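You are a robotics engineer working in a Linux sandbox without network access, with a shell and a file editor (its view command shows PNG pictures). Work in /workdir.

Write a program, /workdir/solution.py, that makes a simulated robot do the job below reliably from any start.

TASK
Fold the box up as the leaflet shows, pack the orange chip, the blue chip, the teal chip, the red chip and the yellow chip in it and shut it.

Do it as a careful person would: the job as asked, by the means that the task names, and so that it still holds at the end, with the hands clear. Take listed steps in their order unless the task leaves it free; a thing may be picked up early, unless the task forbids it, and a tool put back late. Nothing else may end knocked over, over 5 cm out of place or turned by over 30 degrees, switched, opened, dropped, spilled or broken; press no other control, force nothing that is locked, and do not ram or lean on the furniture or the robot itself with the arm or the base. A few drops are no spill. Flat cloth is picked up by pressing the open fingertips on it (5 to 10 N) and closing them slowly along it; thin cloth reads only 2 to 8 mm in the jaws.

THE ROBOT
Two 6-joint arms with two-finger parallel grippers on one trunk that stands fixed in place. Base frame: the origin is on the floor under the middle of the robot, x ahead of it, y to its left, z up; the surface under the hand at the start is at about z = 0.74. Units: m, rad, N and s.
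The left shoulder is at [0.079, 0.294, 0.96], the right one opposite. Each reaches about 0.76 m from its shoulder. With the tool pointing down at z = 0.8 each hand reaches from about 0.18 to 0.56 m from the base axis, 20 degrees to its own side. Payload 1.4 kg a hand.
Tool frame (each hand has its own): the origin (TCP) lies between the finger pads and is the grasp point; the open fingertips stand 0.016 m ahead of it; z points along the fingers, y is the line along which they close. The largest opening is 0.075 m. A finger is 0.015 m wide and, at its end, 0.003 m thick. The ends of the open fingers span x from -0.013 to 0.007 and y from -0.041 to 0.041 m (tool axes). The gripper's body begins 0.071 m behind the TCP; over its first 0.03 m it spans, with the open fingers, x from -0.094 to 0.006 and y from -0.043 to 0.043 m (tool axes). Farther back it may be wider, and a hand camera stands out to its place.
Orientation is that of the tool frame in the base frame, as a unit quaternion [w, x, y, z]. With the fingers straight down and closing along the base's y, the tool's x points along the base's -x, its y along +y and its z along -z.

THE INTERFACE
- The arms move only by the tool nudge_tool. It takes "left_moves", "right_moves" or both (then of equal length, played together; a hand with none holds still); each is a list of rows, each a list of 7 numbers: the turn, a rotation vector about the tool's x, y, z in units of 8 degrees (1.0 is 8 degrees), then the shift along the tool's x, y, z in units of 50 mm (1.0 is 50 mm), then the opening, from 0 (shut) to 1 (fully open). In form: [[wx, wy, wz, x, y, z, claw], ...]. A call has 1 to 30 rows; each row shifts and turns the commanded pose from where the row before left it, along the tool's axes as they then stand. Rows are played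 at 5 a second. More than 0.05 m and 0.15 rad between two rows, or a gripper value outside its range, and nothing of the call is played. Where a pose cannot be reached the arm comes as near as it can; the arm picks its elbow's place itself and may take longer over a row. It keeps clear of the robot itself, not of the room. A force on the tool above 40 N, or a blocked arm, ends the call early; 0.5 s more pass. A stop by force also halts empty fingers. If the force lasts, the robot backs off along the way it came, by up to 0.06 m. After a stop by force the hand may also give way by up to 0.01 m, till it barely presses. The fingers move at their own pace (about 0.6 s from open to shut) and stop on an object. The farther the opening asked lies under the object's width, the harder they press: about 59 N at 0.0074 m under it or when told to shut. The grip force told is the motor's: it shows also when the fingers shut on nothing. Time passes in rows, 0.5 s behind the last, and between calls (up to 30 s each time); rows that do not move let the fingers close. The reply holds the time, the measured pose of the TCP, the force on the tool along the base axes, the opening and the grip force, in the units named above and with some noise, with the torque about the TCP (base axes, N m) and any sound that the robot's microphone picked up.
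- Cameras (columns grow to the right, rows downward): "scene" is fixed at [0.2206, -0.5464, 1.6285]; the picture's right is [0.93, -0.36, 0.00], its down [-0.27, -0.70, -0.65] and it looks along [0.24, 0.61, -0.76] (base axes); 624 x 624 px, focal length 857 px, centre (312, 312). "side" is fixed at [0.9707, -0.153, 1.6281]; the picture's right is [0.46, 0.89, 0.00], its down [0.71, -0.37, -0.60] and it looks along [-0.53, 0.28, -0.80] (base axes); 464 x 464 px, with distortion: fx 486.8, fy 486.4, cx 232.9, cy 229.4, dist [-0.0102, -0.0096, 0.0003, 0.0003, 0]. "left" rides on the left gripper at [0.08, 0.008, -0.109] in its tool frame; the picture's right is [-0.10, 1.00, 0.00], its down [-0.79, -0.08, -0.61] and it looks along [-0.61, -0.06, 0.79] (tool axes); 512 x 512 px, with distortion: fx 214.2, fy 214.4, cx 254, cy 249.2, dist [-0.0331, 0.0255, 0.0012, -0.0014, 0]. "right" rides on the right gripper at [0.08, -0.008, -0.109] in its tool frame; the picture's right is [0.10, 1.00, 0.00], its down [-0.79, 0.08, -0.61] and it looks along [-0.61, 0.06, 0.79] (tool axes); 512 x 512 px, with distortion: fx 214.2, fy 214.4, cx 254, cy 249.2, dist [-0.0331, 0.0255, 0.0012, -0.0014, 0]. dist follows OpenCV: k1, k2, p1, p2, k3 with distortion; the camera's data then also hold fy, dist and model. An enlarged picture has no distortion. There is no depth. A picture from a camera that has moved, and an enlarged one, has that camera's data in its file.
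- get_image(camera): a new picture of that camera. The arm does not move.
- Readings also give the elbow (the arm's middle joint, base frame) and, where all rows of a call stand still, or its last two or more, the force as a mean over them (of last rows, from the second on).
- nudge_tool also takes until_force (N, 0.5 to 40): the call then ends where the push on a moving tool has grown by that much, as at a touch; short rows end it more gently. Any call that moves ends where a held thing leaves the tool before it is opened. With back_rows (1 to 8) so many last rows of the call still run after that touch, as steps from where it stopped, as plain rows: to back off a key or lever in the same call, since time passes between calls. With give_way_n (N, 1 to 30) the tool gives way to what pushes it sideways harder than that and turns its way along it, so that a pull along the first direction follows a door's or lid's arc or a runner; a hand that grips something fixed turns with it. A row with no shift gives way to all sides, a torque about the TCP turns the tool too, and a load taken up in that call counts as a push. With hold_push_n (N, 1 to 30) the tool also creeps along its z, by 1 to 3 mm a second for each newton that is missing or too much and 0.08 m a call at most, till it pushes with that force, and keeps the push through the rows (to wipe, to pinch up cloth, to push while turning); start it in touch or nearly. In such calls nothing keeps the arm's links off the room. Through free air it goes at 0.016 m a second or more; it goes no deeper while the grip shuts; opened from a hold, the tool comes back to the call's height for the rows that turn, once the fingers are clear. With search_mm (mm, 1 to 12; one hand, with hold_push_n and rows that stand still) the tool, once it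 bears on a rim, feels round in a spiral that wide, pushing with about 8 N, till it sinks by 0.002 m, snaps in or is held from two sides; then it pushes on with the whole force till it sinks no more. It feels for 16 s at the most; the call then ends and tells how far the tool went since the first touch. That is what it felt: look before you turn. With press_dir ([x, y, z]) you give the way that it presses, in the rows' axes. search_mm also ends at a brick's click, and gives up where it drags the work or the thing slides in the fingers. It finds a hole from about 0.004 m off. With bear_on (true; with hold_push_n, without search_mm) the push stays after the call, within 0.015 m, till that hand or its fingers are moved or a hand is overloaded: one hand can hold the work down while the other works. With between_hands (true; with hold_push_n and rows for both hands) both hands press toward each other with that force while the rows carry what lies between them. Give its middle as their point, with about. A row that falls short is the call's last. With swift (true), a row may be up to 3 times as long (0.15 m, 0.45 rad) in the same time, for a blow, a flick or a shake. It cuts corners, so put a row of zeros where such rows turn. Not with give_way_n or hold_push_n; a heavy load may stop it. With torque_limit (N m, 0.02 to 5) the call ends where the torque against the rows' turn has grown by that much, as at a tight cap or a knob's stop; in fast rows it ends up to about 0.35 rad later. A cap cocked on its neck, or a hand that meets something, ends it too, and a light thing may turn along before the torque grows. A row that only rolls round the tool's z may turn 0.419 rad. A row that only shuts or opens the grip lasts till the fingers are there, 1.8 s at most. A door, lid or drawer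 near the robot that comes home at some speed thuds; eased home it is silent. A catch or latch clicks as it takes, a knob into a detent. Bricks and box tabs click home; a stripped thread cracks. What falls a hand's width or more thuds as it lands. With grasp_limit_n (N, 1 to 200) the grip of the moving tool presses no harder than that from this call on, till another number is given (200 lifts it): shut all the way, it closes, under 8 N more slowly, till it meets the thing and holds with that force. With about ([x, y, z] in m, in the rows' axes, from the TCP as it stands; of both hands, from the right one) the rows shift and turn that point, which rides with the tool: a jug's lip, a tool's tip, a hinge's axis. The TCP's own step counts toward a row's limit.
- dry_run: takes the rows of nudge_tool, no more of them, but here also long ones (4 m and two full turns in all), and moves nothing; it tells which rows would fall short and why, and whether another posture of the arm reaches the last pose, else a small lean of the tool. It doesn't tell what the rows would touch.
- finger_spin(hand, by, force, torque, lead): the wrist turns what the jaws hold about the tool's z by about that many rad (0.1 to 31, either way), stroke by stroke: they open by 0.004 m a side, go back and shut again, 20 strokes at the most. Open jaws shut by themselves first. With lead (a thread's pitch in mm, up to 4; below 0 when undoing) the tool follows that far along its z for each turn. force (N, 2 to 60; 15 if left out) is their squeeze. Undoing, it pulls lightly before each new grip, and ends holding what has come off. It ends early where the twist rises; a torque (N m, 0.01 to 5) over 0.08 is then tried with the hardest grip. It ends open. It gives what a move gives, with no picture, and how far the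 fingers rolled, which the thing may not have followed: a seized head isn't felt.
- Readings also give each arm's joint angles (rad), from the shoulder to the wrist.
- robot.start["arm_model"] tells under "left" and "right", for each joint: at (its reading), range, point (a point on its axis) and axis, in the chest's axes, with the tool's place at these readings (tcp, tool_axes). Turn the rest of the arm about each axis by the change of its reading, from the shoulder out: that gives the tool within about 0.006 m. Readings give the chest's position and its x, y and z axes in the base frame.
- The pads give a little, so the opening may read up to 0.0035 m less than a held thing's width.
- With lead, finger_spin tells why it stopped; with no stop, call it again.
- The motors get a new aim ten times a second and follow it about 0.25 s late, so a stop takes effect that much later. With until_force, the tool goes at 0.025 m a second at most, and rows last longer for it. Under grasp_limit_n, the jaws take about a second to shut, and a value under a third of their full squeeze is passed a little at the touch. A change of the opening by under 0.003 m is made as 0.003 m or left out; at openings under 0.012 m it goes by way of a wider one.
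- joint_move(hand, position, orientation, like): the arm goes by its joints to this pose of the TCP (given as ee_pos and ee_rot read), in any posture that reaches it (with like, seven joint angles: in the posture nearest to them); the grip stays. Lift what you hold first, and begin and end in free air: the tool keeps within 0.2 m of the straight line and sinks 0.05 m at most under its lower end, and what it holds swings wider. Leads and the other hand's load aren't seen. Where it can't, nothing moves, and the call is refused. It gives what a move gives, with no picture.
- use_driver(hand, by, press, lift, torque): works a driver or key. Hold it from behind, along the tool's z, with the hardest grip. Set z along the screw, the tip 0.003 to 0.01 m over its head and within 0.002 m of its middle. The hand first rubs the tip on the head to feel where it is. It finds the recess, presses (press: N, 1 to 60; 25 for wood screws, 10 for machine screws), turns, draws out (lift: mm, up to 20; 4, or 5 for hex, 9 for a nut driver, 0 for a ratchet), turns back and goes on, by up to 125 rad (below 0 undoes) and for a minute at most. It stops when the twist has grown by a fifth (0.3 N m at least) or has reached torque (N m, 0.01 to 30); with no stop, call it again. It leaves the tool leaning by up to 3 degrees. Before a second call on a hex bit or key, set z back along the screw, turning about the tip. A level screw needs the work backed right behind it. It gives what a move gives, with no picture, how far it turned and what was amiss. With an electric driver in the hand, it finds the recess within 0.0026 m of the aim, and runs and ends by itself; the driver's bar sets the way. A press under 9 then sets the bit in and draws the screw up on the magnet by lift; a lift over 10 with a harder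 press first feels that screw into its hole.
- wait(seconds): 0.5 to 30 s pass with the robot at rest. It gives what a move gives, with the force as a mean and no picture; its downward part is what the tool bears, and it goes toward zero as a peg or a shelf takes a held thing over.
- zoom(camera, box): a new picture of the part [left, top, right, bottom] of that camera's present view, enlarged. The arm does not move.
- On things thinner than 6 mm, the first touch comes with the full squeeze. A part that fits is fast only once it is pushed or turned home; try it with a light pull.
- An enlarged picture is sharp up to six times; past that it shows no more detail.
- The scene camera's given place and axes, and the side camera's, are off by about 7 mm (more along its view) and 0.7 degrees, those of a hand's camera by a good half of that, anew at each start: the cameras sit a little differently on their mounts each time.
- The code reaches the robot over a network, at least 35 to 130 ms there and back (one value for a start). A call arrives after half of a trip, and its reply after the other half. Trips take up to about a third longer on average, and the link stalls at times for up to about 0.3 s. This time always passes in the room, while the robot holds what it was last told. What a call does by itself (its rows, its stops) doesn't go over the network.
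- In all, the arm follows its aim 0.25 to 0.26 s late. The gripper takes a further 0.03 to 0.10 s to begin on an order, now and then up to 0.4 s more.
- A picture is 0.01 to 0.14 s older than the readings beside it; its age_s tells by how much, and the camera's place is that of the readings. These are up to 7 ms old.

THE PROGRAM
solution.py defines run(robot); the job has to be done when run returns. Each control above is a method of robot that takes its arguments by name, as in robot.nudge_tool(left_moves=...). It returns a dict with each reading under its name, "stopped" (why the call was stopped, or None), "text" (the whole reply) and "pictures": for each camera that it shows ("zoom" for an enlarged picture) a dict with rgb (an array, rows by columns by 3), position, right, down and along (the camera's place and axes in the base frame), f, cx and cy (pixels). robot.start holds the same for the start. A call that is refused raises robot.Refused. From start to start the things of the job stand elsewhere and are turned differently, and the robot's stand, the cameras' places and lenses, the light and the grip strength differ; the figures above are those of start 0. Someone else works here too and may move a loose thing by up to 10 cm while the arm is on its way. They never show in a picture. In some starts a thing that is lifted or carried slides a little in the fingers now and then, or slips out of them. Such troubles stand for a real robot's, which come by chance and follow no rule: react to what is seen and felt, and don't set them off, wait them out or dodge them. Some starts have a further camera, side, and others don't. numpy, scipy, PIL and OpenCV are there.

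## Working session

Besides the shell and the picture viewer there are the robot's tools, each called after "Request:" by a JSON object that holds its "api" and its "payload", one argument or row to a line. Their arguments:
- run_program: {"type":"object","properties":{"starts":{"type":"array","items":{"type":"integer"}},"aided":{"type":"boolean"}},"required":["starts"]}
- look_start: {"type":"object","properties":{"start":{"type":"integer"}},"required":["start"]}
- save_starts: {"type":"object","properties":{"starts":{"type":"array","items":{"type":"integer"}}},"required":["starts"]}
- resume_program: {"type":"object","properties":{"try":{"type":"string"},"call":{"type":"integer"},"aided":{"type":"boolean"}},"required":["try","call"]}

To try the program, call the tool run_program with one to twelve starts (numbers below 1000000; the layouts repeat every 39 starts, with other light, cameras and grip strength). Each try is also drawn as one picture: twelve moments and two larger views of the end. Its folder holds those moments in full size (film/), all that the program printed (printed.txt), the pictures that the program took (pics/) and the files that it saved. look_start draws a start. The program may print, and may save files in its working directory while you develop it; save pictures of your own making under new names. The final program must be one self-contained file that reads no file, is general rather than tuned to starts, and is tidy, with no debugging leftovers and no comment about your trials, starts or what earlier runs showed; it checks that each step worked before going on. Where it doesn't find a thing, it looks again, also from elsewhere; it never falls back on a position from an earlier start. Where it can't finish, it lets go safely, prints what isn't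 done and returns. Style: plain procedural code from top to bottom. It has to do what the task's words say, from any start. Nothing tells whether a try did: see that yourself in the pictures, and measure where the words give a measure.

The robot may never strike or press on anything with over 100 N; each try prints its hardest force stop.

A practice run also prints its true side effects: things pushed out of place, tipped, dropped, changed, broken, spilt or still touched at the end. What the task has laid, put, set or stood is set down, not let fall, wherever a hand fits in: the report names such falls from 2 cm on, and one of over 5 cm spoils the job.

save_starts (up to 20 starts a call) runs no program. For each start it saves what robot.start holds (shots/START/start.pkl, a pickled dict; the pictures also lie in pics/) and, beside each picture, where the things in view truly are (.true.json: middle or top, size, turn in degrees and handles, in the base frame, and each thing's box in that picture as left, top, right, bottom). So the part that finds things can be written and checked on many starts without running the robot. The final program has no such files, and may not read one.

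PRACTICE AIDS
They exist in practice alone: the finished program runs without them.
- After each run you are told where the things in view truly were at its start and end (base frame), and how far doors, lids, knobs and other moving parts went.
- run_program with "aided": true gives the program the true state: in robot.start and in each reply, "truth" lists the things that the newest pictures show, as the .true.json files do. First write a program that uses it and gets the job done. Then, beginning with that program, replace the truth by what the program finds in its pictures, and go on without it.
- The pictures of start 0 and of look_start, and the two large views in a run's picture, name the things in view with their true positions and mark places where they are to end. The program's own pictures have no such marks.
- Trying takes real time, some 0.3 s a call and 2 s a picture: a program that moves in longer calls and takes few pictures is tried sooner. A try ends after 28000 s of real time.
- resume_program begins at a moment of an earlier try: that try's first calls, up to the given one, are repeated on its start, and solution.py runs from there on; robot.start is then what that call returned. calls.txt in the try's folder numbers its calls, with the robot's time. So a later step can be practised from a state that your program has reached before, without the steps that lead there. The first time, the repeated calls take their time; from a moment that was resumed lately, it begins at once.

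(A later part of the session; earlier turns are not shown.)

```bash
cd /workdir/src; cat c_cam.py c_see_chips.py c_to_look.py z_dev.py
```

```text
# ---------------------------------------------------------------- cameras

def camera_pose(pic):
    u, _, vt = np.linalg.svd(np.array([pic["right"], pic["down"], pic["along"]], float).T)
    return frame(u @ vt, pic["position"])


def project(pic, points):
    """Column and row of points that are given in the camera's own axes."""
    x, y = (points[..., k] / np.maximum(points[..., 2], 1e-3) for k in (0, 1))
    if "dist" in pic:
        k1, k2, p1, p2, k3 = pic["dist"]
        x, y = np.clip(x, -2, 2), np.clip(y, -2, 2)
        r2 = x * x + y * y
        g = 1 + r2 * (k1 + r2 * (k2 + r2 * k3))
        x, y = x * g + 2 * p1 * x * y + p2 * (r2 + 2 * x * x), y * g + p1 * (r2 + 2 * y * y) + 2 * p2 * x * y
    return np.stack([pic["cx"] - 0.5 + pic["f"] * x, pic["cy"] - 0.5 + pic.get("fy", pic["f"]) * y], -1)


def wake(robot):
    NOW.update(robot=robot, reply=robot.start, clicks=0)
    for hand in SHOULDER:
        mount = inverse(read_pose(hand)) @ camera_pose(robot.start["pictures"][hand])
        ARMS[hand] = dict(aim=read_pose(hand), gap=OPEN, trim=np.zeros(6), bias=np.zeros(6), offsets=np.zeros(6),
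                          shift=np.eye(4), level=0.0, unsure=False, mount=mount, told_mount=mount)


def hand_camera(hand, q):
    """Where the hand's camera really is, for joint angles that include the sag."""
    arm = ARMS[hand]
    return arm["shift"] @ fk(hand, q + arm["offsets"])[0] @ arm["mount"]


def view_pose(hand, target, distance, heading, pitch, lean=0.0):
    """The tool pose from which the hand's camera sees target well above the fingertips."""
    R, mount = tool_axes(heading, pitch, lean), ARMS[hand]["mount"]
    return frame(R, target - R @ (mount[:3, 3] + distance * mount[:3, :3] @ unit((0, -0.42, 1))))


def take_view(hand, points):
    """An enlarged picture of these points by the hand's camera, with the camera's calibrated pose."""
    arm, whole = ARMS[hand], NOW["robot"].start["pictures"][hand]
    size = len(whole["rgb"])
    uv = np.clip(project(whole, apply(inverse(true_pose(hand) @ arm["mount"]), points)), 0, (size, 0.62 * size))
    half = int(np.clip(np.ptp(uv, axis=0).max() / 2, 45, size / 2))
    u, v = (int(k) for k in np.clip((uv.min(0) + uv.max(0)) / 2, half, size - half))
    pic = NOW["robot"].zoom(camera=hand, box=[u - half, v - half, u + half, v + half])["pictures"]["zoom"]
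    q = ik(hand, camera_pose(pic) @ inverse(arm["told_mount"]))
    q = q + sag(*fk(hand, q))
    return prepare(dict(pic, hand=hand, joints=q, pose=hand_camera(hand, q), mount=arm["mount"]))


def view_from_above(hand, target, reach, turned=0, height=0.11):
    """Put the hand's camera over target and enlarge what lies within reach of it; turned is from the radial."""
    rise(hand)
    for far, share in ((1, 1), (1, 0.7), (1, 0.4), (1, 0), (0.65, 1), (0.65, 0)):
        for extra in (0, 10, -10, 20, -20, 30):
            out, swing = D(np.clip((radius(hand, target) - 0.38) * 110, -17, 28) + extra), turned * share
            poses = [view_pose(hand, target, d, radial(hand, target) + swing, D(12) + out * math.cos(swing), -out * math.sin(swing))
                     for d in np.arange(0.05 + 1.6 * reach * far, 0.7, 0.02)]
            T = next((T for T in poses if T[2, 3] > TABLE + TIP + height), poses[-1])
            if margin(hand, T) > 0.1 and T[0, 3] > 0.24 and T[1, 3] * np.sign(SHOULDER[hand][1]) > -0.2 and can_go(hand, [T]):
                move(hand, [T] * 3, OPEN)
                return take_view(hand, target + [(1.15 * reach * math.cos(a), 1.15 * reach * math.sin(a), 0) for a in np.arange(8) * math.pi / 4])
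    raise Blocked(f"the {hand} camera finds no place to look from")
# ---------------------------------------------------------------- seeing the chips

CHIP_WIDTH, CHIP_HEIGHT = 0.05, 0.016
BOARD_HALF, BOARD_HEIGHT = np.array([0.09, 0.13]), 0.009
HUES = {"red": 4, "orange": 25, "yellow": 44, "teal": 173, "blue": 207}
BOARD = {}
CHIPS = {}


def in_box(point, border=0.0):
    x, y, _ = apply(inverse(BOX["pose"]), point)
    return abs(x) < 0.095 - border and abs(y) < 0.064 - border


def on_board(points, border=0.0):
    """The share of these points that lie over the chips' board, or within border of it."""
    return (abs(apply(inverse(BOARD["pose"]), points)[:, :2]) < BOARD_HALF + border).all(1).mean()


def bed(point):
    """The height of the underside of a chip that lies here."""
    if in_box(point):
        return TABLE + CARD
    return TABLE + BOARD_HEIGHT * min(1, 1.4 * on_board([point + (x, y, 0) for x in (-0.02, 0, 0.02) for y in (-0.02, 0, 0.02)]))


def colour_numbers(rgb):
    """For each pixel the place in HUES of its colour, or -1. Bright light bleaches orange and yellow toward higher hues."""
    hue, saturation, value = cv2.split(cv2.cvtColor(rgb / 255, cv2.COLOR_RGB2HSV))
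    hue = hue - 28 * (0.8 - saturation) * ((hue > 16) & (hue < 90))
    off = abs((hue[..., None] - np.float32(list(HUES.values())) + 180) % 360 - 180)
    nearest = off.argmin(2)
    least = np.where(value > 0.93, np.take((0.3, 0.28, 0.1, 0.2, 0.2), nearest), np.take((0.4, 0.54, 0.42, 0.3, 0.3), nearest))
    return np.where((off.min(2) < 20) & (saturation > least), nearest, -1)


def squares(view, plane, reach, yaws, step):
    """For each colour, the worth and the pose of the square on this plane that looks most like a chip's top."""
    n, half = round((reach + CHIP_WIDTH) / step), round(CHIP_WIDTH / 2 / step)
    grid = np.dstack([*np.meshgrid(*[np.arange(-n, n + 1) * step] * 2), np.zeros((2 * n + 1,) * 2)])
    uv = np.float32(project(view, apply(inverse(view["pose"]) @ plane, grid)))
    frames = np.array(list(panel_frames(BOX["pose"], BOX["angles"]).values()))
    shown = ~hidden(apply(plane, grid).reshape(-1, 3), view["pose"][:3, 3], frames).reshape(grid.shape[:2])
    shown = shown * cv2.remap(np.float32(view["free"]), uv, None, cv2.INTER_NEAREST)
    rgb = cv2.remap(cv2.GaussianBlur(np.float32(view["rgb"]), (0, 0), 0.8), uv, None, cv2.INTER_LINEAR)
    top = np.float32(np.dstack([rgb * shown[..., None], shown]))
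    edge, length = max(1, round(0.002 / step)), half // 3 * 2 + 1

    def mean(picture, size):
        total = cv2.blur(picture, size)
        rgb = total[..., :3] / (total[..., 3:] + 1e-6)
        return rgb, np.log(abs(rgb) + 10) @ np.float32([[0.15, 1.3, 0], [0.15, -1.3, 1], [0.15, 0, -1]]), total[..., 3]

    best = {}
    for yaw in yaws:
        picture = cv2.warpAffine(top, cv2.getRotationMatrix2D((n, n), math.degrees(yaw), 1), top.shape[:2])
        rgb, middle, filled = mean(picture, (2 * (half - edge) + 1,) * 2)
        total = count = 0
        for axis in (0, 1):
            _, strip, whole = mean(picture, (length, edge)[::1 - 2 * axis] if edge % 2 else (length, edge + 1)[::1 - 2 * axis])
            for side in (1, -1):
                def at(values, inset, along):
                    return np.roll(values, (side * (half - inset), along), (axis, 1 - axis))

                for along in (-half * 3 // 5, 0, half * 3 // 5):
                    inner, good = at(strip, edge, along), np.minimum(at(whole, edge, along), at(whole, -edge, along)) > 0.9
                    contrast, uneven = (np.linalg.norm(inner - other, axis=2) for other in (at(strip, -edge, along), middle))
                    total, count = total + good * (np.sqrt(np.minimum(contrast, 0.6)) - 1.5 * np.minimum(uneven, 0.6)), count + good
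        worth, numbers = np.where(filled > 0.45, total / (0.7 * count + 3.6), -1), colour_numbers(rgb)
        for k, colour in enumerate(HUES):
            own = np.where(numbers == k, worth, -1)
            v, u = np.unravel_index(own.argmax(), own.shape)
            if own[v, u] > best.get(colour, (0,))[0]:
                best[colour] = (own[v, u], plane @ flat_pose(0, 0, yaw, 0) @ frame(p=grid[v, u]))
    return best


def sight_chip(view, colour, near, reach):
    """The pose of this chip's underside, if the view shows it within reach of near. Bare wood and card can pass for a dull orange."""
    pose = flat_pose(*near[:2], 0)
    for reach, yaws, step in ((reach, range(0, 90, 6), 0.002), (0.014, range(-6, 7, 3), 0.002), (0.003, range(-3, 4), 0.001)):
        pose[2, 3] = bed(pose[:3, 3]) + CHIP_HEIGHT
        worth, pose = squares(view, pose, reach, np.radians(yaws), step).get(colour, (0, pose))
    return lifted(pose, -CHIP_HEIGHT) if worth > {"orange": 0.3, "yellow": 0.25, "red": 0.2}.get(colour, 0.12) else None


def fit_board(view, middle):
    """The pose of the board that lies about here, and the share of its outline that shows on edges."""
    corners = np.array([(1, -1, 0), (1, 1, 0), (-1, 1, 0), (-1, -1, 0)]) * np.r_[BOARD_HALF, 0]
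    sides = np.roll(corners, -1, 0) - corners
    points, along = np.concatenate([corners + t * sides for t in np.arange(0.025, 1, 0.05)]), np.tile(sides * 4, (20, 1))

    def outline(pose):
        return apply(pose, points), along @ pose[:3, :3].T

    start = flat_pose(*middle[:2], 0, TABLE + BOARD_HEIGHT)
    poses = search(view, *outline(start), start, 0.07, 90, 1, 6)
    shares = [read_map(view, 1, *pixels(view, *outline(pose))).mean() / 0.7 for pose in poses]
    return poses[int(np.argmax(shares))], max(shares)
# ---------------------------------------------------------------- calibrating and looking

def find_blank():
    """Look over the table's left half, from one place after another, until the flat blank shows."""
    for x, y, turned in ((0.42, 0.22, 0), (0.42, 0.1, -0.5), (0.42, 0.33, 0.6), (0.55, 0.25, 0), (0.42, 0.45, 0)):
        view = attempt(view_from_above, "left", np.array([x, y, TABLE]), 0.23, turned, 0.16)
        fit = view and fit_blank(view, flat_pose(x, y - MIDDLE[1], 0), 0.2, 180)
        if fit:
            BOX["pose"] = shifted(fit["pose"], (view["pose"] - fit["view"]["pose"])[:3, 3] * (1, 1, 0))
            return
    raise Stuck("the blank is not to be seen")


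def survey_poses(hand, count):
    """Tool poses of all sorts from which the hand's camera sees the flat blank, in an order that keeps the ways short."""
    rng, poses = np.random.default_rng(len(hand) + count), []
    for k in range(4000):
        target = apply(BOX["pose"], (rng.uniform(-0.06, 0.06), rng.uniform(-0.06, 0.16), 0))
        wide = k / 4000
        T = view_pose(hand, target, rng.uniform(0.24, 0.34 + 0.6 * wide), radial(hand, target) + rng.uniform(-1.5, 1.5),
                      rng.uniform(-0.35, 0.7), rng.uniform(-0.65, 0.65))
        if 0.09 < T[2, 3] - TABLE < 0.26 and 0.29 < T[0, 3] < 0.5 and abs(T[1, 3] - SHOULDER[hand][1]) < 0.45 and margin(hand, T) > 0.2:
            poses.append(T)
        if len(poses) == count:
            break
    return sorted(poses, key=lambda T: ik(hand, T)[5])


def fit_arms(sightings):
    """Fit both arms' joint offsets, camera mounts and stands, and the blank's place, to the cameras' sightings of the blank."""
    start = BOX["pose"]
    spread = np.r_[np.tile(np.r_[np.radians([0.7, 0.5, 0.5, 2, 2, 2, 0.3, 0.3, 0.3]), [0.003] * 3, 0.005, 0.005], 2), 0.1, 0.1, 0.3]

    def errors(x):
        x = x * spread
        for hand, own in zip(SHOULDER, (x[:14], x[14:28])):
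            ARMS[hand].update(offsets=own[:6], mount=ARMS[hand]["told_mount"] @ twist(own[6:12]), shift=frame(p=(*own[12:], 0)))
        BOX["pose"] = start @ flat_pose(*x[28:], z=0)
        return np.array([weight @ twist_of(inverse(BOX["pose"] @ seen) @ hand_camera(hand, q)) for hand, q, seen, weight in sightings])

    def robust(x):
        e = errors(x)
        size = np.sum(e * e, 1, keepdims=True) / 12 + 1e-9
        return np.r_[(e * np.sqrt(np.log1p(size) / size)).ravel(), x]

    x = least_squares(lambda x: np.r_[errors(x).ravel() * 0.3, x], np.zeros(31), max_nfev=6).x
    return np.linalg.norm(errors(least_squares(robust, x, max_nfev=12).x), axis=1)


def sight_blank(hand, count, sightings):
    for T in survey_poses(hand, count):
        if can_go(hand, [T]):
            move(hand, [T] * 3, OPEN)
            view = take_view(hand, apply(BOX["pose"], OUTLINE * 1.15))
            fit = fit_blank(view, BOX["pose"], 0.07, 12)
            if fit:
                noise = np.linalg.inv(fit["information"][:6, :6]) + np.diag(np.repeat([D(0.12), 0.0006], 3) ** 2)
                sightings.append((hand, view["joints"], inverse(fit["pose"]) @ fit["view"]["pose"], np.linalg.cholesky(np.linalg.inv(noise)).T))
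                if sum(s[0] == hand for s in sightings) in (1, 2, 4):
                    fit_arms(sightings)
    park(hand)


def calibrate():
    """Find the blank, and learn from views of it where the hands and their cameras really are."""
    for _ in range(3):
        park("right")
        find_blank()
        park("left")
        sightings = []
        for hand, count in (("left", 10), ("right", 14), ("left", 6)):
            sight_blank(hand, count, sightings)
        if len(sightings) >= 12:
            errors, hands = fit_arms(sightings), np.array([s[0] for s in sightings])
            if all((errors[hands == hand] < 6).sum() >= max(6, 0.75 * (hands == hand).sum()) for hand in SHOULDER):
                return
    raise Stuck("the hands' cameras do not agree on the blank")


def viewpoints(hand, names):
    """Where to aim for these creases, and the turns from the radial to look from: first across the crease, then unlike that."""
    target = apply(BOX["pose"], (0, 0.03, 0.01))
    if not names:
        return target, [0, 0.6, -0.6, 0]
    crease = apply(panel_frames(BOX["pose"], BOX["angles"])[names[0]], PANELS[names[0]][1])
    target = target + 0.7 * (crease - target)
    if hand == "right" or "ear" in names[0]:
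        return target, [0, 0.6, -0.6, 0]
    across = {turned: math.cos(radial(hand, target) + turned - yaw_of(crease_frame(names[0], BOX["pose"]))) for turned in (0, 0.5, -0.5, 1, -1)}
    first = max(across, key=lambda turned: abs(across[turned]) + 0.25 * (across[turned] < 0) - 0.25 * abs(turned))
    return target, [first] + sorted(across, key=lambda turned: -abs(across[turned] - across[first]) - 0.2 * abs(turned - first))[:3]


def look(*names, hand="left"):
    """Bring the box's pose and these creases' angles up to date, looking again from elsewhere in doubt. Gives the last view."""
    height, fits = 0.11 if BOX["angles"]["back wall"] < 10 and "back wall" not in names else 0.17, []
    for k in range(4):
        target, turns = viewpoints(hand, names)
        view = attempt(view_from_above, hand, target, 0.19 if fits or k % 2 == 0 else 0.28, turns[k], height)
        found = view and fit_box(view, names)
        if not found:
            continue
        doubt = np.linalg.norm((found["pose"] - BOX["pose"])[:3, 3]) > 0.05 or found["share"] < 0.56
        fits.append(found)
        fit, lead = fit_creases(fits, names) if names else (found, math.inf)
        BOX["pose"] = fit["pose"]
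        if not doubt and lead > 10 or len(fits) == 3:
            break
    if not fits:
        raise Stuck("the box is not to be seen")
    BOX["angles"] = fit["angles"]
    return fit["view"]


def find_board():
    """Find the chips, and under them their board."""
    middle = np.array([0.42, -0.08, TABLE + BOARD_HEIGHT + CHIP_HEIGHT])
    for turned in (0, 0.5, -0.5, 0):
        view = view_from_above("right", middle, 0.24, turned)
        seen = squares(view, flat_pose(*middle[:2], 0, middle[2]), 0.26, np.radians(range(0, 90, 6)), 0.002)
        seen = {colour: pose[:3, 3] for colour, (worth, pose) in seen.items() if worth > 0.28}
        CHIPS.update(seen)
        if seen:
            middle = np.median(list(seen.values()), 0)
            BOARD["pose"], share = fit_board(view, middle)
            if len(seen) == len(HUES) and share > 0.4:
                break
    park("right")
    if not BOARD:
        raise Stuck("the chips are not to be seen")


def find_chip(hand, colour):
    """The pose of a chip's underside: from close by where it was last seen, else from farther off and from other sides."""
    places = [(CHIPS.get(colour, BOARD["pose"][:3, 3]), 0.13, 0), (BOARD["pose"][:3, 3], 0.24, 0.5), (BOX["pose"][:3, 3], 0.2, 0),
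              (BOARD["pose"][:3, 3], 0.24, -0.5), (np.array([0.42, 0.05, TABLE]), 0.28, 0), (np.array([0.42, -0.3, TABLE]), 0.28, 0)]
    for middle, reach, turned in places:
        for _ in range(2):
            view = attempt(view_from_above, hand, middle, reach, turned, 0.11 if hand == "right" and middle[1] < 0.1 else 0.17)
            chip = view and sight_chip(view, colour, middle, reach)
            if chip is None:
                break
            CHIPS[colour] = chip[:3, 3]
            if reach < 0.15 or in_box(CHIPS[colour]):
                return chip
            middle, reach = CHIPS[colour], 0.13
    raise Stuck(f"the {colour} chip is not to be seen")
# ---------------------------------------------------------------- dev hooks
import glob, os, pickle, sys, traceback
DEV = dict(calls=0, truth=[], ang={}, n=0, resume=None)
def log(*a):
    with open("log.txt", "a") as f: print(*a, file=f)
TRUE_NAME = {n: "box " + n.replace("flap", "lid flap").replace(" wing", " lid wing") for n in NAMES[1:]}
def absorb(r):
    if not isinstance(r, dict) or not r.get("truth"): return
    DEV["truth"] = r["truth"]
    for t in r["truth"]:
        for n, tn in TRUE_NAME.items():
            if t["name"] == tn: DEV["ang"][n] = t["now"]; DEV.setdefault("when", {})[n] = DEV["calls"]
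        if t["name"] == "box": DEV["pose"] = flat_pose(*t["centre"][:2], D(t["yaw"])); DEV["tilt"] = t["tilt"]
        if t["name"].endswith("chip"): DEV[t["name"]] = t
class Spy:
    def __init__(self, robot): self.r = robot; self.start = robot.start; self.Refused = robot.Refused
    def __getattr__(self, k):
        def call(**kw):
            DEV["calls"] += 1; r = getattr(self.r, k)(**kw); absorb(r)
            if k == "joint_move": log("   sync", DEV["calls"], kw["hand"], "was off", (twist_of(inverse(ARMS[kw["hand"]]["aim"]) @ read_pose(kw["hand"])) * [57, 57, 57, 1e3, 1e3, 1e3]).round(1), r["stopped"] or ""); DEV["time"] = r["time"]
            if k == "nudge_tool":
                DEV["time"] = r["time"]
                note = " ".join(l for l in r["text"].split("\n") if l and not re.match(r"(stops so|time|left_|right_|chest|truth|\w+ joints allow)", l))
                if note and "passed its limit" not in note: log("   >", DEV["calls"], note[:DEV.get("long", 400 if "held" in note else 70)])
            if k == "wait": DEV["time"] = r["time"]
            return r
        return call
STOP_AT = None
_take_view = take_view
def take_view(hand, points):
    view = _take_view(hand, points); os.makedirs("views", exist_ok=True); DEV["views"] = DEV.get("views", 0) + 1
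    f = sys._getframe(1); who = []
    while f: who.append(f); f = f.f_back
    kind = next(f for f in who if f.f_code.co_name in ("look", "sight_blank", "find_blank", "find_chip", "find_board") and "hand" in f.f_locals or f.f_code.co_name.startswith("find_"))
    pickle.dump(dict(view={k: v for k, v in view.items() if k not in ("maps", "gradients", "free")}, kind={"sight_blank": "cal", "find_chip": "chip", "find_board": "board"}.get(kind.f_code.co_name, kind.f_code.co_name),
                     names=kind.f_locals.get("names"), colour=kind.f_locals.get("colour"), before=dict(BOX, angles=dict(BOX["angles"])), truth=DEV["truth"], board=dict(BOARD), gauge=DEV.get("gauge"),
                     true_pose=DEV.get("pose"), true_angles=dict(DEV["ang"]), when=dict(DEV.get("when", {})), call=DEV["calls"]), open(f"views/{DEV['calls']:04d}.pkl", "wb"))
    return view
def brief(ang): return " ".join(f"{''.join(w[0] for w in n.split()) if ' ' in n else n}={a:.0f}" for n, a in ang.items() if abs(a) > 1.5)
def save_state():
    pics = {k: dict(p, rgb=np.zeros((len(p["rgb"]), 1, 3), np.uint8)) for k, p in NOW["robot"].start["pictures"].items()}
    pickle.dump(dict(ARMS=ARMS, BOX=BOX, BOARD=BOARD, CHIPS=CHIPS, DEV=DEV, NOW={k: v for k, v in NOW.items() if k != "robot"}, name=DEV["step"], pictures=pics), open(f"state_{DEV['calls']:04d}.pkl", "wb"))
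_look = look
def look(*names, hand="left"):
    before, call, n = BOX["pose"], DEV["calls"], DEV.get("views", 0); r = _look(*names, hand=hand); save_state(); out = []
    for name in names:
        t = DEV["ang"].get(name) if DEV.get("when", {}).get(name, 0) > call else None; a = BOX["angles"][name]
        out.append(f"{''.join(w[0] for w in name.split())}{a:.0f}" + ("?" if t is None and "gauge" in DEV else "" if t is None or abs(t - a) < 4 else f"/{t:.0f}"))
    moved = (inverse(before) @ BOX["pose"])[:2, 3] * 1000
    if np.linalg.norm(moved) > 6: out.append("mv%.0f,%.0f" % tuple(moved))
    if "gauge" in DEV:
        e = inverse(DEV["pose"]) @ DEV["gauge"] @ BOX["pose"]
        if np.linalg.norm(e[:2, 3]) > .0035 or abs(yaw_of(e)) > .02: out.append("err%.0f,%.0f,%.0f" % (*e[:2, 3] * 1000, math.degrees(yaw_of(e))))
        if DEV["tilt"]: out.append(f"tilt{DEV['tilt']}")
    log("L", DEV["calls"], DEV.pop("last", "")[:12].replace("roll_up", "r").replace("sweep_ear", "e").replace(":True", "+").replace(":False", "") + "(" + " ".join(out) + ")" + "*" * (DEV["views"] - n - 1))
    log("#", DEV["calls"], BOX["pose"][:2, 3].round(3), round(math.degrees(yaw_of(BOX["pose"]))), brief(BOX["angles"]), "| true", brief(DEV["ang"]))
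    return r
_sight_chip = sight_chip
def sight_chip(view, colour, near, reach):
    c = _sight_chip(view, colour, near, reach); t = DEV.get(colour + " chip")
    log("   ", colour, "none" if c is None else ("in %.0f,%.0f,%.0f" % (*apply(inverse(BOX["pose"]), c[:3, 3])[:2] * 1000, (math.degrees(yaw_of(c) - yaw_of(BOX["pose"])) + 45) % 90 - 45) if in_box(c[:3, 3]) else "at %.0f,%.0f" % tuple(c[:2, 3] * 1000))
        + (" e%.0f,%.0f,%.0f" % tuple((apply(DEV["gauge"], c[:3, 3]) + .008 * UP - t["centre"]) * 1000) + (f" tilt{t['tilt']}" if t["tilt"] else "") if t and "gauge" in DEV else ""))
    return c
_persist = persist
def persist(step, *args):
    name = " ".join([step.__name__, *args])
    if DEV["resume"]:
        if DEV["resume"] != name: return
        DEV["resume"] = None
    if STOP_AT == name: raise Stuck("dev stop")
    DEV["step"] = name; save_state()
    log(f"== {name} @{DEV['calls']} t={DEV.get('time', 0):.0f} lv", *[round(a["level"] * 1000) for a in ARMS.values()])
    def traced(*a):
        try: return step(*a)
        except Exception as e:
            log("   ERR", repr(e)[:120], [(f.name, f.lineno) for f in traceback.extract_tb(e.__traceback__)][1:5]); raise
    _persist(traced, *args)
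    if name == "calibrate" and "pose" in DEV:
        DEV["gauge"] = DEV["pose"] @ inverse(BOX["pose"]); log("   gauge", ((DEV["pose"] - BOX["pose"])[:2, 3] * 1000).round(), round(math.degrees(yaw_of(DEV["gauge"])), 1))
_wake = wake
def wake(robot):
    spy = Spy(robot); absorb(robot.start); NOW["robot"] = spy
    if robot.start["time"] == 0: _wake(spy)
    if robot.start["time"] > 0:
        states = [pickle.load(open(f, "rb")) for f in sorted(glob.glob("/workdir/runs/*_start" + os.getcwd().split("start")[-1] + "/state_*.pkl"))[::-1][:400]]
        s = min((s for s in states if s["DEV"].get("time")), key=lambda s: abs(s["DEV"]["time"] - robot.start["time"]))
        ARMS.update(s["ARMS"]); BOX.update(s["BOX"]); BOARD.update(s["BOARD"]); CHIPS.update(s["CHIPS"]); DEV.update(s["DEV"], resume=s["name"]); NOW.update(s["NOW"]); spy.start = dict(robot.start, pictures=s["pictures"])
        for a in ARMS.values(): a.setdefault("level", 0.0); a.setdefault("unsure", True)
        log("resume dt", robot.start["time"] - s["DEV"]["time"])
        if abs(s["DEV"]["time"] - robot.start["time"]) > 1.5:
            log("inexact resume"); r = robot.start; NOW["reply"] = r
            for h, a in ARMS.items():
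                a.update(aim=read_pose(h), gap=min(read_gap(h), OPEN), trim=a["bias"]); spy.joint_move(hand=h, position=r[h + "_ee_pos"], orientation=r[h + "_ee_rot"], like=r[h + "_joint angles"])
            absorb(r)
def keep(rgb):
    DEV["shown"] = DEV.get("shown", 0) + 1; cv2.imwrite(f"s{DEV['shown']:02d}.png", rgb[..., ::-1])
def show(hand, box=(130, 90, 380, 340)): keep(NOW["robot"].zoom(camera=hand, box=list(box))["pictures"]["zoom"]["rgb"])
def spring(h):
    q = ik(h, read_pose(h)); T, J = fk(h, q); tau = (q - ik(h, ARMS[h]["aim"]) + ARMS[h]["bias"]) / SOFT
    p = apply(T, (0, 0, TIP)); M = np.array([np.r_[np.cross(a, p - o), a] for o, a in J]); w = np.array([1, 1, 1, 5, 5, 5.])
    return np.linalg.lstsq(np.r_[M * w[:, None], np.c_[np.zeros((3, 3)), np.eye(3) * 3]], np.r_[tau * w, 0, 0, 0], rcond=None)[0][:3]
def tell(tag, h, name, *names):
    C = crease_frame(name, DEV["pose"]); T = inverse(C) @ true_pose(h); g = read_gap(h); tips = sorted((apply(T, (.004, k * g / 2, TIP)) * 1000 for k in (1, -1)), key=lambda p: p[0])
    log("  ", tag, "I", tips[0].round(1), "O", tips[1][::2].round(1), "psi", round(math.degrees(math.atan2(T[0, 2], -T[2, 2]))), "F", (C[:3, :3].T @ spring(h)).round(), "box", (DEV["pose"][:2, 3] * 1000).round(), round(NOW["reply"][h + "_contact_force"][2]), "G", round(read_grip(h)), f"g{g*1000:.1f}", *[DEV["ang"].get(n) for n in (name, *names)], f"tilt{DEV['tilt']}" if DEV["tilt"] else "")
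_attempt = attempt
def attempt(step, *args, **options):
    def traced(*a, **k):
        try: return step(*a, **k)
        except Blocked as e:
            log("   BLOCKED", step.__name__, re.sub(r"stopped in | hand|the force on the tool passed its limit at|\(the re.*", "", str(e))[:70], [f.lineno for f in traceback.extract_tb(e.__traceback__)][1:3]); raise
    r = _attempt(traced, *args, **options)
    if step is not view_from_above: DEV["last"] = step.__name__ + ("" if r is None else f":{r}")
    return r
_fit_arms = fit_arms
def fit_arms(sightings):
    e = _fit_arms(sightings)
    if len(sightings) > 16 and sightings[-1][0] == "left":
        log("   cal", len(e), "right", sum(s[0] == "right" for s in sightings), "worst", np.sort(e)[-4:].round())
        for h, a in ARMS.items(): log("#  ", h, np.degrees(a["offsets"]).round(1), (a["shift"][:2, 3] * 1000).round(), (twist_of(inverse(a["told_mount"]) @ a["mount"]) * [57, 57, 57, 1e3, 1e3, 1e3]).round(1))
    return e
def peek(tag, names=("back wall", "lid", "flap", "right wing", "left wing"), cams=("side", "scene"), half=0.13, kept=True):
    for cam in cams:
        if cam in NOW["robot"].start["pictures"]:
            p = NOW["robot"].start["pictures"][cam]; c = apply(inverse(camera_pose(p)), apply(DEV["pose"], (0, 0.01, .04))); u, v = project(p, c); h = half * p["f"] / c[2]; n = len(p["rgb"])
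            u, v = np.clip((u, v), h, n - h); rgb = NOW["robot"].zoom(camera=cam, box=[int(u - h), int(v - h), int(u + h), int(v + h)])["pictures"]["zoom"]["rgb"].copy()
            if kept: cv2.putText(rgb, str(tag), (4, 24), 0, .9, (255, 255, 0), 2); keep(rgb); kept = False
    call = DEV["calls"] - len(cams)
    log("  ", tag, *[f"{n[0]}{n.split()[-1][0]}={DEV['ang'].get(n)}" + "?" * (DEV["when"].get(n, 0) <= call) for n in names], "box", (DEV["pose"][:2, 3] * 1000).round(), round(math.degrees(yaw_of(DEV["pose"]))), f"tilt{DEV['tilt']}" if DEV["tilt"] else "",
        *[x for h in ARMS for x in (h[0], (apply(inverse(DEV["pose"]) @ true_pose(h), (0, 0, TIP)) * 1000).round(), (DEV["pose"][:3, :3].T @ spring(h)).round())])
```

```bash
cd /workdir/src; cat d_fold.py
```

```text
# ---------------------------------------------------------------- moving the box

def land(hand, T, gap, load, wide=np.zeros(3)):
    """Come down on T, from the side by wide, and build up the load; the touch tells how far off the hand's height was."""
    hover(hand, shifted(T, wide), gap)
    if wide.any():
        move(hand, lifted(shifted(T, wide), 0.012), step=0.02)
    settle(hand, lifted(T, 0.007))
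    move(hand, [lifted(T, -0.001)] * 2 + [T] * 3, load=[None] * 2 + [(load[0] * k, load[1]) for k in (0.5, 1, 1)])
    for _ in range(2):
        error = (apply(T, load[1]) - apply(true_pose(hand), load[1]))[2] - 0.0008
        if abs(error) > 0.0005:
            ARMS[hand]["level"] = np.clip(ARMS[hand]["level"] + error, -0.007, 0.007)
            move(hand, [T] * 2, load=load)


def slide(goal):
    """Drag the flat blank to goal under two fingertips."""
    way = (goal[:3, 3] - BOX["pose"][:3, 3]) * 1.1
    spots = apply(BOX["pose"], [(x, y, CARD / 2) for x in (-0.04, 0, 0.04) for y in (-0.02, 0.02, 0.17)])
    start = min(spots, key=lambda p: max(abs(radius("left", p + k * way) - 0.38) + 3 * max(0, 0.33 - (p + k * way)[0]) for k in (0, 1)))
    far = max(radius("left", start), radius("left", start + way))
    R = tool_axes(radial("left", start + way / 2), max(0, far - 0.41) * 4)
    path = [tip_at(start + t * way, R) for t in np.linspace(0, 1, 6)]
    press, drag = (12 * UP, (0.004, 0, TIP)), (12 * UP - 4.8 * unit(way), (0.004, 0, TIP))
    land("left", path[0], 0.06, press)
    move("left", path + path[-1:], load=drag, step=0.012, swing=0.06)
    BOX["pose"] = shifted(BOX["pose"], way / 1.1)
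    move("left", [path[-1], lifted(path[-1], 0.05)])


def past_board(pose):
    """This pose of the box, shifted to the left as far as it takes to pass the chips' board."""
    points = edge_points(pose, BOX["angles"])[0]
    points = points[points[:, 2] < TABLE + 2 * BOARD_HEIGHT]
    return shifted(pose, (0, next((y for y in np.arange(0, 0.15, 0.005) if not on_board(points + (0, y, 0), 0.01)), 0.15), 0))


def carry(goal):
    """Take the box by a raised side as far toward goal as one grip allows."""
    start = BOX["pose"]
    a, b, swing = apply(start, MIDDLE), apply(goal, MIDDLE), wrap(yaw_of(goal) - yaw_of(start))
    grips = [frame(turn([0, s * D(90 - BOX["angles"][side]), 0]), (s * 0.0965, 0, 0)) @ frame(tool_axes(heading), (0, 0, 0.034))
             for s, side in ((1, "right side"), (-1, "left side")) if BOX["angles"][side] > 55 for heading in (D(90), D(-90))]
    if not grips:
        raise Stuck("no side stands up to carry the box by")
    for share in (1, 0.7, 0.5, 0.3):
        end = b if share == 1 else np.array([0.41, 0.35, b[2]])
        stops = [start] + [past_board(frame(turn(UP * (yaw_of(start) + swing * share * t)), a + (end - a) * t) @ frame(p=-MIDDLE))
                           for t in np.linspace(0, 1, max(4, int(abs(swing * share) / 0.15) + 1))[1:]]
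        for pitch in (0, 15, -15, 30, -30):
            tilted = [grip @ frame(turn([0, D(pitch), 0])) for grip in grips]
            fit = [min(min(margin("left", lifted(stop @ grip, 0.05)), 0.4) - 0.08
                       - 3 * max(0, 0.25 - radius("left", (stop @ grip)[:3, 3])) for stop in stops) for grip in tilted]
            if max(fit) > 0:
                break
        if max(fit) > 0:
            break
    grip = tilted[int(np.argmax(fit))]
    hover("left", start @ grip, 0.04)
    settle("left", lifted(start @ grip, 0.04))
    move("left", start @ grip)
    move("left", [start @ grip] * 3, 0, grasp_limit_n=20)
    if read_gap("left") > 0.0007:
        move("left", [lifted(stop @ grip, 0.004) for stop in stops] + [stops[-1] @ grip] * 2, step=0.015, swing=0.08)
        BOX["pose"] = stops[-1]
    move("left", [BOX["pose"] @ grip] * 2, 0.04, grasp_limit_n=200)


def bring(goal, near=0.015, square=7, how=carry):
    """Put the box at goal, unless it is near enough to it."""
    for _ in range(7):
        error = inverse(goal) @ BOX["pose"]
        if np.linalg.norm(error[:3, 3]) < near and (how is slide or abs(yaw_of(error)) < D(square)):
            return
        attempt(how, goal)
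        look()
    raise Stuck("the box could not be moved into reach")


def attempt(step, *args, **options):
    """Run a step; if a move in it is stopped, free the hands so that the caller can look and try again."""
    try:
        return step(*args, **options)
    except Blocked:
        for hand in ("right", "left"):
            if true_pose(hand)[2, 3] < TABLE + 0.13:
                let_go(hand)
        return None


# ---------------------------------------------------------------- folding one crease with one hand

def facing(hand, crease):
    """+1 or -1: the way along the crease in which the hand's camera looks away from the shoulder."""
    return 1 if math.sin(radial(hand, crease[:3, 3]) - yaw_of(crease)) > 0 else -1


def astride(crease, side, inset, roll, gap, dz=0.0):
    """Jaws across the crease: one fingertip on the card, inset inside it, and the hand rolled inward about that tip."""
    R = turn([0, -roll, 0]) @ tool_axes(side * math.pi / 2)
    middle = np.array([gap / 2 * math.cos(roll) - inset, 0, CARD / 2 + dz + gap / 2 * math.sin(roll)])
    return crease @ frame(R, middle - R[:, 2] * TIP)


def inner_load(side, gap, force, share=1.0):
    return force * UP, (0.004, side * gap * (share - 0.5), TIP)


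def unhand(crease, side, inset, roll, force):
    """Open the jaws about the inner fingertip, so that the panel springs back slowly, and lift the hand."""
    gaps = np.linspace(read_gap("left"), OPEN, 5)[1:]
    move("left", [astride(crease, side, inset, roll, gap) for gap in gaps]
         + [astride(crease, side, inset, roll * k, OPEN, dz) for k, dz in ((0.5, 0.008), (0, 0.03), (0, 0.085))],
         [*gaps, OPEN, OPEN, OPEN],
         [inner_load(side, gap, force * k) for gap, k in zip(gaps, (0.8, 0.6, 0.4, 0.2))] + [None] * 3, grasp_limit_n=200)


def roll_up(name, length, goal, hold):
    """One pass at a crease: one fingertip holds the card down while the other lifts the panel's edge by a roll of the hand.

    Once the panel stands clear of the finger, the jaws shut and bend it to goal degrees. Tells whether they did.
    """
    crease, angle = crease_frame(name, BOX["pose"]), D(max(BOX["angles"][name], 0))
    side, steep = facing("left", crease), angle > D(55)
    force = 14 if steep or angle > D(28) else np.interp(radius("left", crease[:3, 3]), (0.32, 0.39), (15, 21))
    span, height = max(length * math.cos(angle), 0) + CARD / 2 * math.sin(angle), length * math.sin(angle)
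    flat, low = height < 0.002, height < 0.008
    inset = min(0.067 - span, 0.02 if flat else length + 0.006 if steep else 0.03)
    gap = min(inset + span + (0.007 if low else 0.014), OPEN)
    level = -CARD / gap
    both = inner_load(side, gap, 12, 0.75 if low else 0.85)
    land("left", astride(crease, side, inset, level, gap), gap, both, crease[:3, 0] * (0 if flat else 0.01))
    # Near the shoulder the joints' friction swells the force reading, which leaves less room under its limit.
    force = np.clip(12 + 27 - np.linalg.norm(NOW["reply"]["left_contact_force"]), 12, force)
    squeeze, both = force / 2 if height < 0.015 else 6, (force * UP, both[1])
    gaps = np.linspace(gap, inset + span - 0.004, 4)[[0, 1, 2, 3, 3, 3]]
    move("left", [astride(crease, side, inset, level, max(g, inset + span)) for g in gaps], gaps, both, grasp_limit_n=min(squeeze, 7.9))
    inset = np.clip(read_gap("left") - span, inset - 0.006, inset)
    depth = height - (span + inset) * math.sin(level)

    def width(roll):
        return inset * math.cos(roll) + math.sqrt(max(length ** 2 - (depth + inset * math.sin(roll)) ** 2, (0.6 * length) ** 2))

    def firm(roll):
        return force + 5 * math.sin(roll)

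    top = D(28 if flat else 22 if steep else 35 if height < 0.018 else 40)
    if low and read_grip("left") < 4:
        move("left", [astride(crease, side, inset, level, width(level))] * 3, width(level) - 0.006, both)
        inset = read_gap("left") - span
    rolls = np.r_[level, np.linspace(level + D(2), top, int((top - level) / (0.06 if low else 0.1)) + 1)]
    move("left", [astride(crease, side, inset, r, width(r)) for r in rolls], [width(r) - 0.006 for r in rolls],
         [both] + [inner_load(side, width(r), firm(r)) for r in rolls[1:]], swing=0.145, grasp_limit_n=squeeze)
    gap = read_gap("left")
    free = depth + inset * math.sin(top) > 0.7 * length and read_grip("left") < 3.5 and gap > width(top) - 0.01
    if free:
        # Past upright the hand rolls on, so that the outer fingertip keeps a long lever on the panel.
        angles = np.radians(np.linspace(50, goal, 40))
        rolls = np.maximum(top, np.interp(angles, (D(90), D(130)), (0, D(38))))
        widths = np.where(angles - rolls > math.pi / 2, (inset * np.sin(angles) + 0.0025) / np.sin(angles - rolls),
                          inset * np.cos(rolls) + length * np.cos(angles - rolls) + 0.0025)
        end = min(gap, widths[-1])
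        gaps = np.r_[np.linspace(gap, end, max(int((gap - end) / 0.0032), 1) + 1)[1:], end]
        rolls = np.interp(gaps, widths[::-1], rolls[::-1])
        move("left", [astride(crease, side, inset, r, g) for r, g in zip(rolls, gaps)], gaps,
             [inner_load(side, g, firm(r)) for r, g in zip(rolls, gaps)], grasp_limit_n=12)
        top = rolls[-1]
        wait(hold)
    unhand(crease, side, inset, top, firm(top))
    return free


def curl(name, length, want, goal, station):
    """Bend a panel past its place, pass by pass, until it springs back to no less than want degrees."""
    for _ in range(30):
        if BOX["angles"][name] >= want:
            return
        bring(station, 0.03, 14, carry if max(BOX["angles"]["left side"], BOX["angles"]["right side"]) > 55 else slide)
        if BOX["angles"][name] < 55:
            attempt(roll_up, name, length, min(goal, 135), 3 if want > 80 else 15)
        elif attempt(roll_up, name, length, goal, 15):
            goal = min(goal + 5, 165)
        look(name)
    if BOX["angles"][name] < want - 3:
        raise Stuck(f"the {name} does not stay folded")


def first_side():
    """The side that is easiest to fold with the blank turned as it lies, and where to drag the blank for it."""
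    yaw, choices = yaw_of(BOX["pose"]), []
    for x in np.arange(0.33, 0.52, 0.015):
        for y in np.arange(0.2, 0.5, 0.02):
            pose = flat_pose(x, y, yaw)
            low, high = apply(pose, OUTLINE).min(0), apply(pose, OUTLINE).max(0)
            crowded = max(0, 0.17 - low[0]) + max(0, high[0] - 0.64) + 0.1 * (on_board(apply(pose, OUTLINE * 1.1)) > 0)
            for name in ("right side", "left side"):
                crease = crease_frame(name, pose)
                side = facing("left", crease)
                room = min(margin("left", astride(crease, side, 0.025, roll, OPEN, dz)) for roll, dz in ((0, 0.085), (D(50), 0)))
                choices.append((min(room, 0.35) - 10 * crowded - 10 * max(0, 0.34 - crease[0, 3])
                                - 3 * abs(radius("left", crease[:3, 3]) - 0.37) - 0.5 * np.linalg.norm((pose - BOX["pose"])[:3, 3]),
                                name, pose))
    return max(choices, key=lambda choice: choice[0])[1:]


def sweep_ear(name, anchor, path, hold):
    """One fingertip holds the floor down while the other swings the ear in along path: (degrees, m from its crease)."""
    sx, sy = (int(k) for k in np.sign(PANELS[name][1][:2]))

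    def spot(degrees, r):
        return apply(BOX["pose"], (sx * (0.0965 - r * math.sin(D(degrees))), sy * (0.0656 + r * math.cos(D(degrees))), 0))

    held = spot(anchor, 0.066 if sy < 0 else 0.06)

    def pose(degrees, r, roll=D(5)):
        v = spot(degrees, r) - held
        gap = np.linalg.norm(v) / math.cos(roll)
        return astride(frame(turn(UP * math.atan2(v[1], v[0])), held), sx * sy, 0, roll, gap) @ frame(p=(-0.007, 0, 0)), gap

    T, gap = pose(*path[0], D(1.5))
    wide = min(0.009 + 0.04 * math.cos(D(BOX["angles"][PANELS[name][0]])), 0.019)
    land("left", T, gap, inner_load(sx * sy, gap, 11), T[:3, 1] * np.sign(T[:3, 1] @ (T[:3, 3] - held)) * wide)
    points = [(1 - t) * np.array(a) + t * np.array(b) for a, b in zip(path, path[1:]) for t in np.arange(0, 1, 0.2)] + [path[-1]] * 2
    poses, gaps = zip(*[pose(*point) for point in points])
    move("left", poses, gaps, [inner_load(sx * sy, gap, 11) for gap in gaps])
    wait(hold)
    move("left", poses[-2::-2], gaps[-2::-2], [inner_load(sx * sy, gap, 8) for gap in gaps[-2::-2]])
    hover("left", poses[-2::-2][-1])


def fold_ear(name, station):
    for _ in range(8):
        angle = BOX["angles"][name]
        if angle > 72:
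            return
        bring(station, 0.03, 14)
        if angle < 25:
            attempt(sweep_ear, name, 56, [(-33, 0.032), (15, 0.025), (80, 0.022)], 2)
        else:
            attempt(sweep_ear, name, 98, [(min(angle - 35, 20), 0.03), (90, 0.024), (140, 0.03)], 12)
        look(name)
    if BOX["angles"][name] < 65:
        raise Stuck(f"the {name} does not stay folded")


def square_up(name):
    """Push a side that leans out back upright."""
    crease = crease_frame(name, BOX["pose"])
    side, inset, roll = facing("left", crease), 0.035, D(4)
    land("left", astride(crease, side, inset, roll, 0.07), 0.07, inner_load(side, 0.07, 12))
    gaps = np.r_[np.linspace(0.07, inset, 8)[1:], inset, inset]
    move("left", [astride(crease, side, inset, roll, gap) for gap in gaps], gaps, [inner_load(side, gap, 12) for gap in gaps], grasp_limit_n=6)
    unhand(crease, side, inset, roll, 12)


# ---------------------------------------------------------------- the front wall

def wall_grip(hand, pitch, x, z, roll, gap):
    """Jaws across the front wall with the outer fingertip x outside its crease and z above it; roll in degrees."""
    crease = crease_frame("front wall", BOX["pose"])
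    R = turn([0, -D(roll), 0]) @ tool_axes(facing(hand, crease) * math.pi / 2, D(pitch))
    return crease @ tip_at(np.array([x - gap / 2 * math.cos(D(roll)), 0, z - gap / 2 * math.sin(D(roll))]), R, (0.005, 0, TIP))


def way(degrees):
    return np.array([math.cos(D(degrees)), math.sin(D(degrees))])


def outer_tip(gap):
    """The right hand's fingertip that lies outside the front wall, in the tool's axes."""
    return 0.005, -facing("right", crease_frame("front wall", BOX["pose"])) * gap / 2, TIP


def outside_wall():
    """How far outside the front wall's crease that fingertip is."""
    return apply(inverse(crease_frame("front wall", BOX["pose"])) @ true_pose("right"), outer_tip(read_gap("right")))[0]


def follow(pitch, last, keys):
    """Take the right hand on from the key last through keys, each with its count of rows and of corrected parts.

    A key is x, z, roll and gap as in wall_grip, and the force on the outer fingertip along x and z.
    """
    R = crease_frame("front wall", BOX["pose"])[:3, :3]
    for key, rows, corrected in keys:
        for part in np.split(np.linspace(last, key, rows * max(corrected, 1) + 1)[1:], max(corrected, 1)):
            points = [*part, part[-1]]
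            move("right", [wall_grip("right", pitch, *p[:4]) for p in points], [p[3] for p in [last, *part]],
                 [(R @ (p[4], 0, p[5]), outer_tip(p[3])) for p in points])
            last = part[-1]
            if corrected:
                correct("right", wall_grip("right", pitch, *last[:4]), 0.6)


def lift_wall(pitch, end):
    """Press a fingertip against the bend of the flat front wall and lift it, so that there is room under it afterwards."""
    out, edge = crease_frame("front wall", BOX["pose"])[:3, 0], 0.0445
    last, press = (0.062, -CARD / 2, -25, OPEN, 0, 8), (edge, 0.0025, -25, OPEN, 8, 0)
    start = wall_grip("right", pitch, *last[:4])
    hover("right", shifted(start, 0.018 * out), OPEN, 0.12)
    land("right", start, OPEN, (8 * UP, outer_tip(OPEN)), 0.018 * out)
    follow(pitch, last, [((0.058, 0.002, -25, OPEN, 0, 0), 2, 0), ((edge, 0.001, -25, OPEN, 4, 0), 4, 0)])
    # The touch tells more exactly than the cameras where the wall is.
    for _ in range(3):
        BOX["pose"] = shifted(BOX["pose"], out * np.clip(outside_wall() - edge, -0.004, 0.004))
        correct("right", wall_grip("right", pitch, *press[:4]), 0.6)
        follow(pitch, press, [(press, 2, 0)])
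    follow(pitch, press, [((*(edge * way(a + 3)), -25, OPEN, *(8 * way(a) - 5 * way(a + 90))), 4, 0) for a in (20, 40, 54)])
    wait(3)
    ARMS["right"]["trim"] = ARMS["right"]["bias"]
    follow(pitch, (*(edge * way(55)), -25, OPEN, 4, 0), [((0.06, 0.012, -25, OPEN, 0, 0), 4, 0), (end, 2, 0)])


def wrap_wall():
    """The left hand holds the floor down; the right raises the front wall and wraps the inner wall over the ears."""
    pitch, angle = far_pitch("right", apply(crease_frame("front wall", BOX["pose"]), (-0.03, 0, 0)), 30), BOX["angles"]["front wall"]

    def tips(outer, inner):
        v = np.subtract(outer, inner)
        return (*outer, math.degrees(math.atan2(v[1], v[0])), np.linalg.norm(v))

    land("left", tip_at(apply(BOX["pose"], (-0.01, 0.025, CARD / 2)), tool_axes(yaw_of(BOX["pose"]), D(10), D(-33)), (0.005, 0, TIP)),
         0, (15 * UP, (0.005, 0, TIP)))
    before, under = [(x, z, roll, 0.066, 0, 0) for x, z, roll in (((0.056, 0.005, -35), (0.038, 0.005, -38)) if angle < 30
                                                                   else ((0.05, 0.025, -48), (0.038, 0.015, -48)))]
    if angle < 12:
        lift_wall(pitch, before)
    else:
        hover("right", wall_grip("right", pitch, *before[:4]), before[3], 0.12)
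        settle("right", wall_grip("right", pitch, *before[:4]))
    follow(pitch, before, [(under, 4, 1), (under, 1, 0)])
    if outside_wall() > 0.042:
        follow(pitch, under, [(before, 4, 0)])
        raise Blocked("there is no room under the front wall")
    follow(pitch, under, [((*(0.029 * way(a - 3)), roll, 0.066, *(-5 * way(a + 90))), 2, 2) for a, roll in ((30, -48), (60, -54))]
           + [((0.007, 0.029, -57, 0.066, 4, -1), 2, 2), ((0.007, 0.029, -57, 0.048, 3, -1), 2, 3),
              ((*tips((0.008, 0.029), (-0.026, 0.046)), 1, 5), 2, 4), ((*tips((0.006, 0.023), (-0.024, 0.031)), 1, 4), 2, 3),
              ((*tips((0.004, 0.016), (-0.018, 0.018)), 0, 2), 2, 3)])
    # The tabs drag on the floor; rocking the shutting jaws walks them up to their slots.
    move("right", [wall_grip("right", pitch, 0.004, 0.009, 3, 0.022)] * 3, 0.022)
    for k, roll in enumerate((3, -2, -7, -12, 2, -4, -10) * 2):
        if k > 3 and read_gap("right") < 0.0105:
            break
        move("right", [wall_grip("right", pitch, 0.003, 0.009, roll, read_gap("right"))] * 3, 0, grasp_limit_n=40)
    # A push down drives the tabs into the slots, so that the wall stays when the jaws open.
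    T = wall_grip("right", pitch, 0.003, 0.012, 0, 0.009)
    for force in (6, 11, 16, 20, 24):
        if force < 20 or NOW["clicks"] < 2:
            move("right", [T] * 3, 0, (force * UP, (0.005, 0, TIP)), grasp_limit_n=25)
    move("right", [T] * 2, 0, (4 * UP, (0.005, 0, TIP)))
    move("right", [T] * 3, 0.03, grasp_limit_n=200)
    ARMS["right"]["trim"] = ARMS["right"]["bias"]
    BOX["angles"].update(WRAPPED)
    rise("right", 0.07)
    park("right")
    move("left", true_pose("left"))


def seat_tabs(squeeze, push):
    """Pinch the double wall and push it down until both tabs click into their slots."""
    def grip(z):
        return wall_grip("left", 0, -0.003, z, 0, 0)

    hover("left", grip(0.025), 0.03)
    settle("left", grip(0.06))
    move("left", [grip(0.025)] * 2)
    move("left", [grip(0.025)] * 4, 0, grasp_limit_n=squeeze)
    for force in np.linspace(push - 18, push, 4):
        if NOW["clicks"] < 2:
            move("left", [grip(0.022)] * 3, 0, (force * UP, (0.005, 0, TIP)))
    move("left", [grip(0.022)] * 4, 0.02, grasp_limit_n=200)


def tip_back():
    """Rock the box back over its rear crease, so that the back wall and the lid stand off the table afterwards."""
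    def rocked(degrees):
        return BOX["pose"] @ hinge(PANELS["back wall"][1], (-1, 0, 0), D(degrees))

    grip = max((frame(tool_axes(0, D(pitch)), (0, -0.066, 0.028)) for pitch in range(0, 45, 5)),
               key=lambda grip: min(margin("left", rocked(a) @ grip) for a in (0, 40, 80)))
    hover("left", rocked(0) @ grip, 0.035, 0.09)
    settle("left", lifted(rocked(0) @ grip, 0.04))
    move("left", rocked(0) @ grip)
    move("left", [rocked(0) @ grip] * 3, 0, grasp_limit_n=200)
    move("left", [rocked(a) @ grip for a in np.linspace(0, 80, 15)])
    wait(15)
    move("left", [rocked(a) @ grip for a in np.linspace(80, 0, 14)] + [rocked(0) @ grip])
    move("left", [rocked(0) @ grip] * 2, 0.035)


def raise_back(station):
    for _ in range(3):
        bring(station)
        attempt(tip_back)
        look("back wall")
        if BOX["angles"]["back wall"] > 22:
            return
    raise Stuck("the back wall does not stay up")
```

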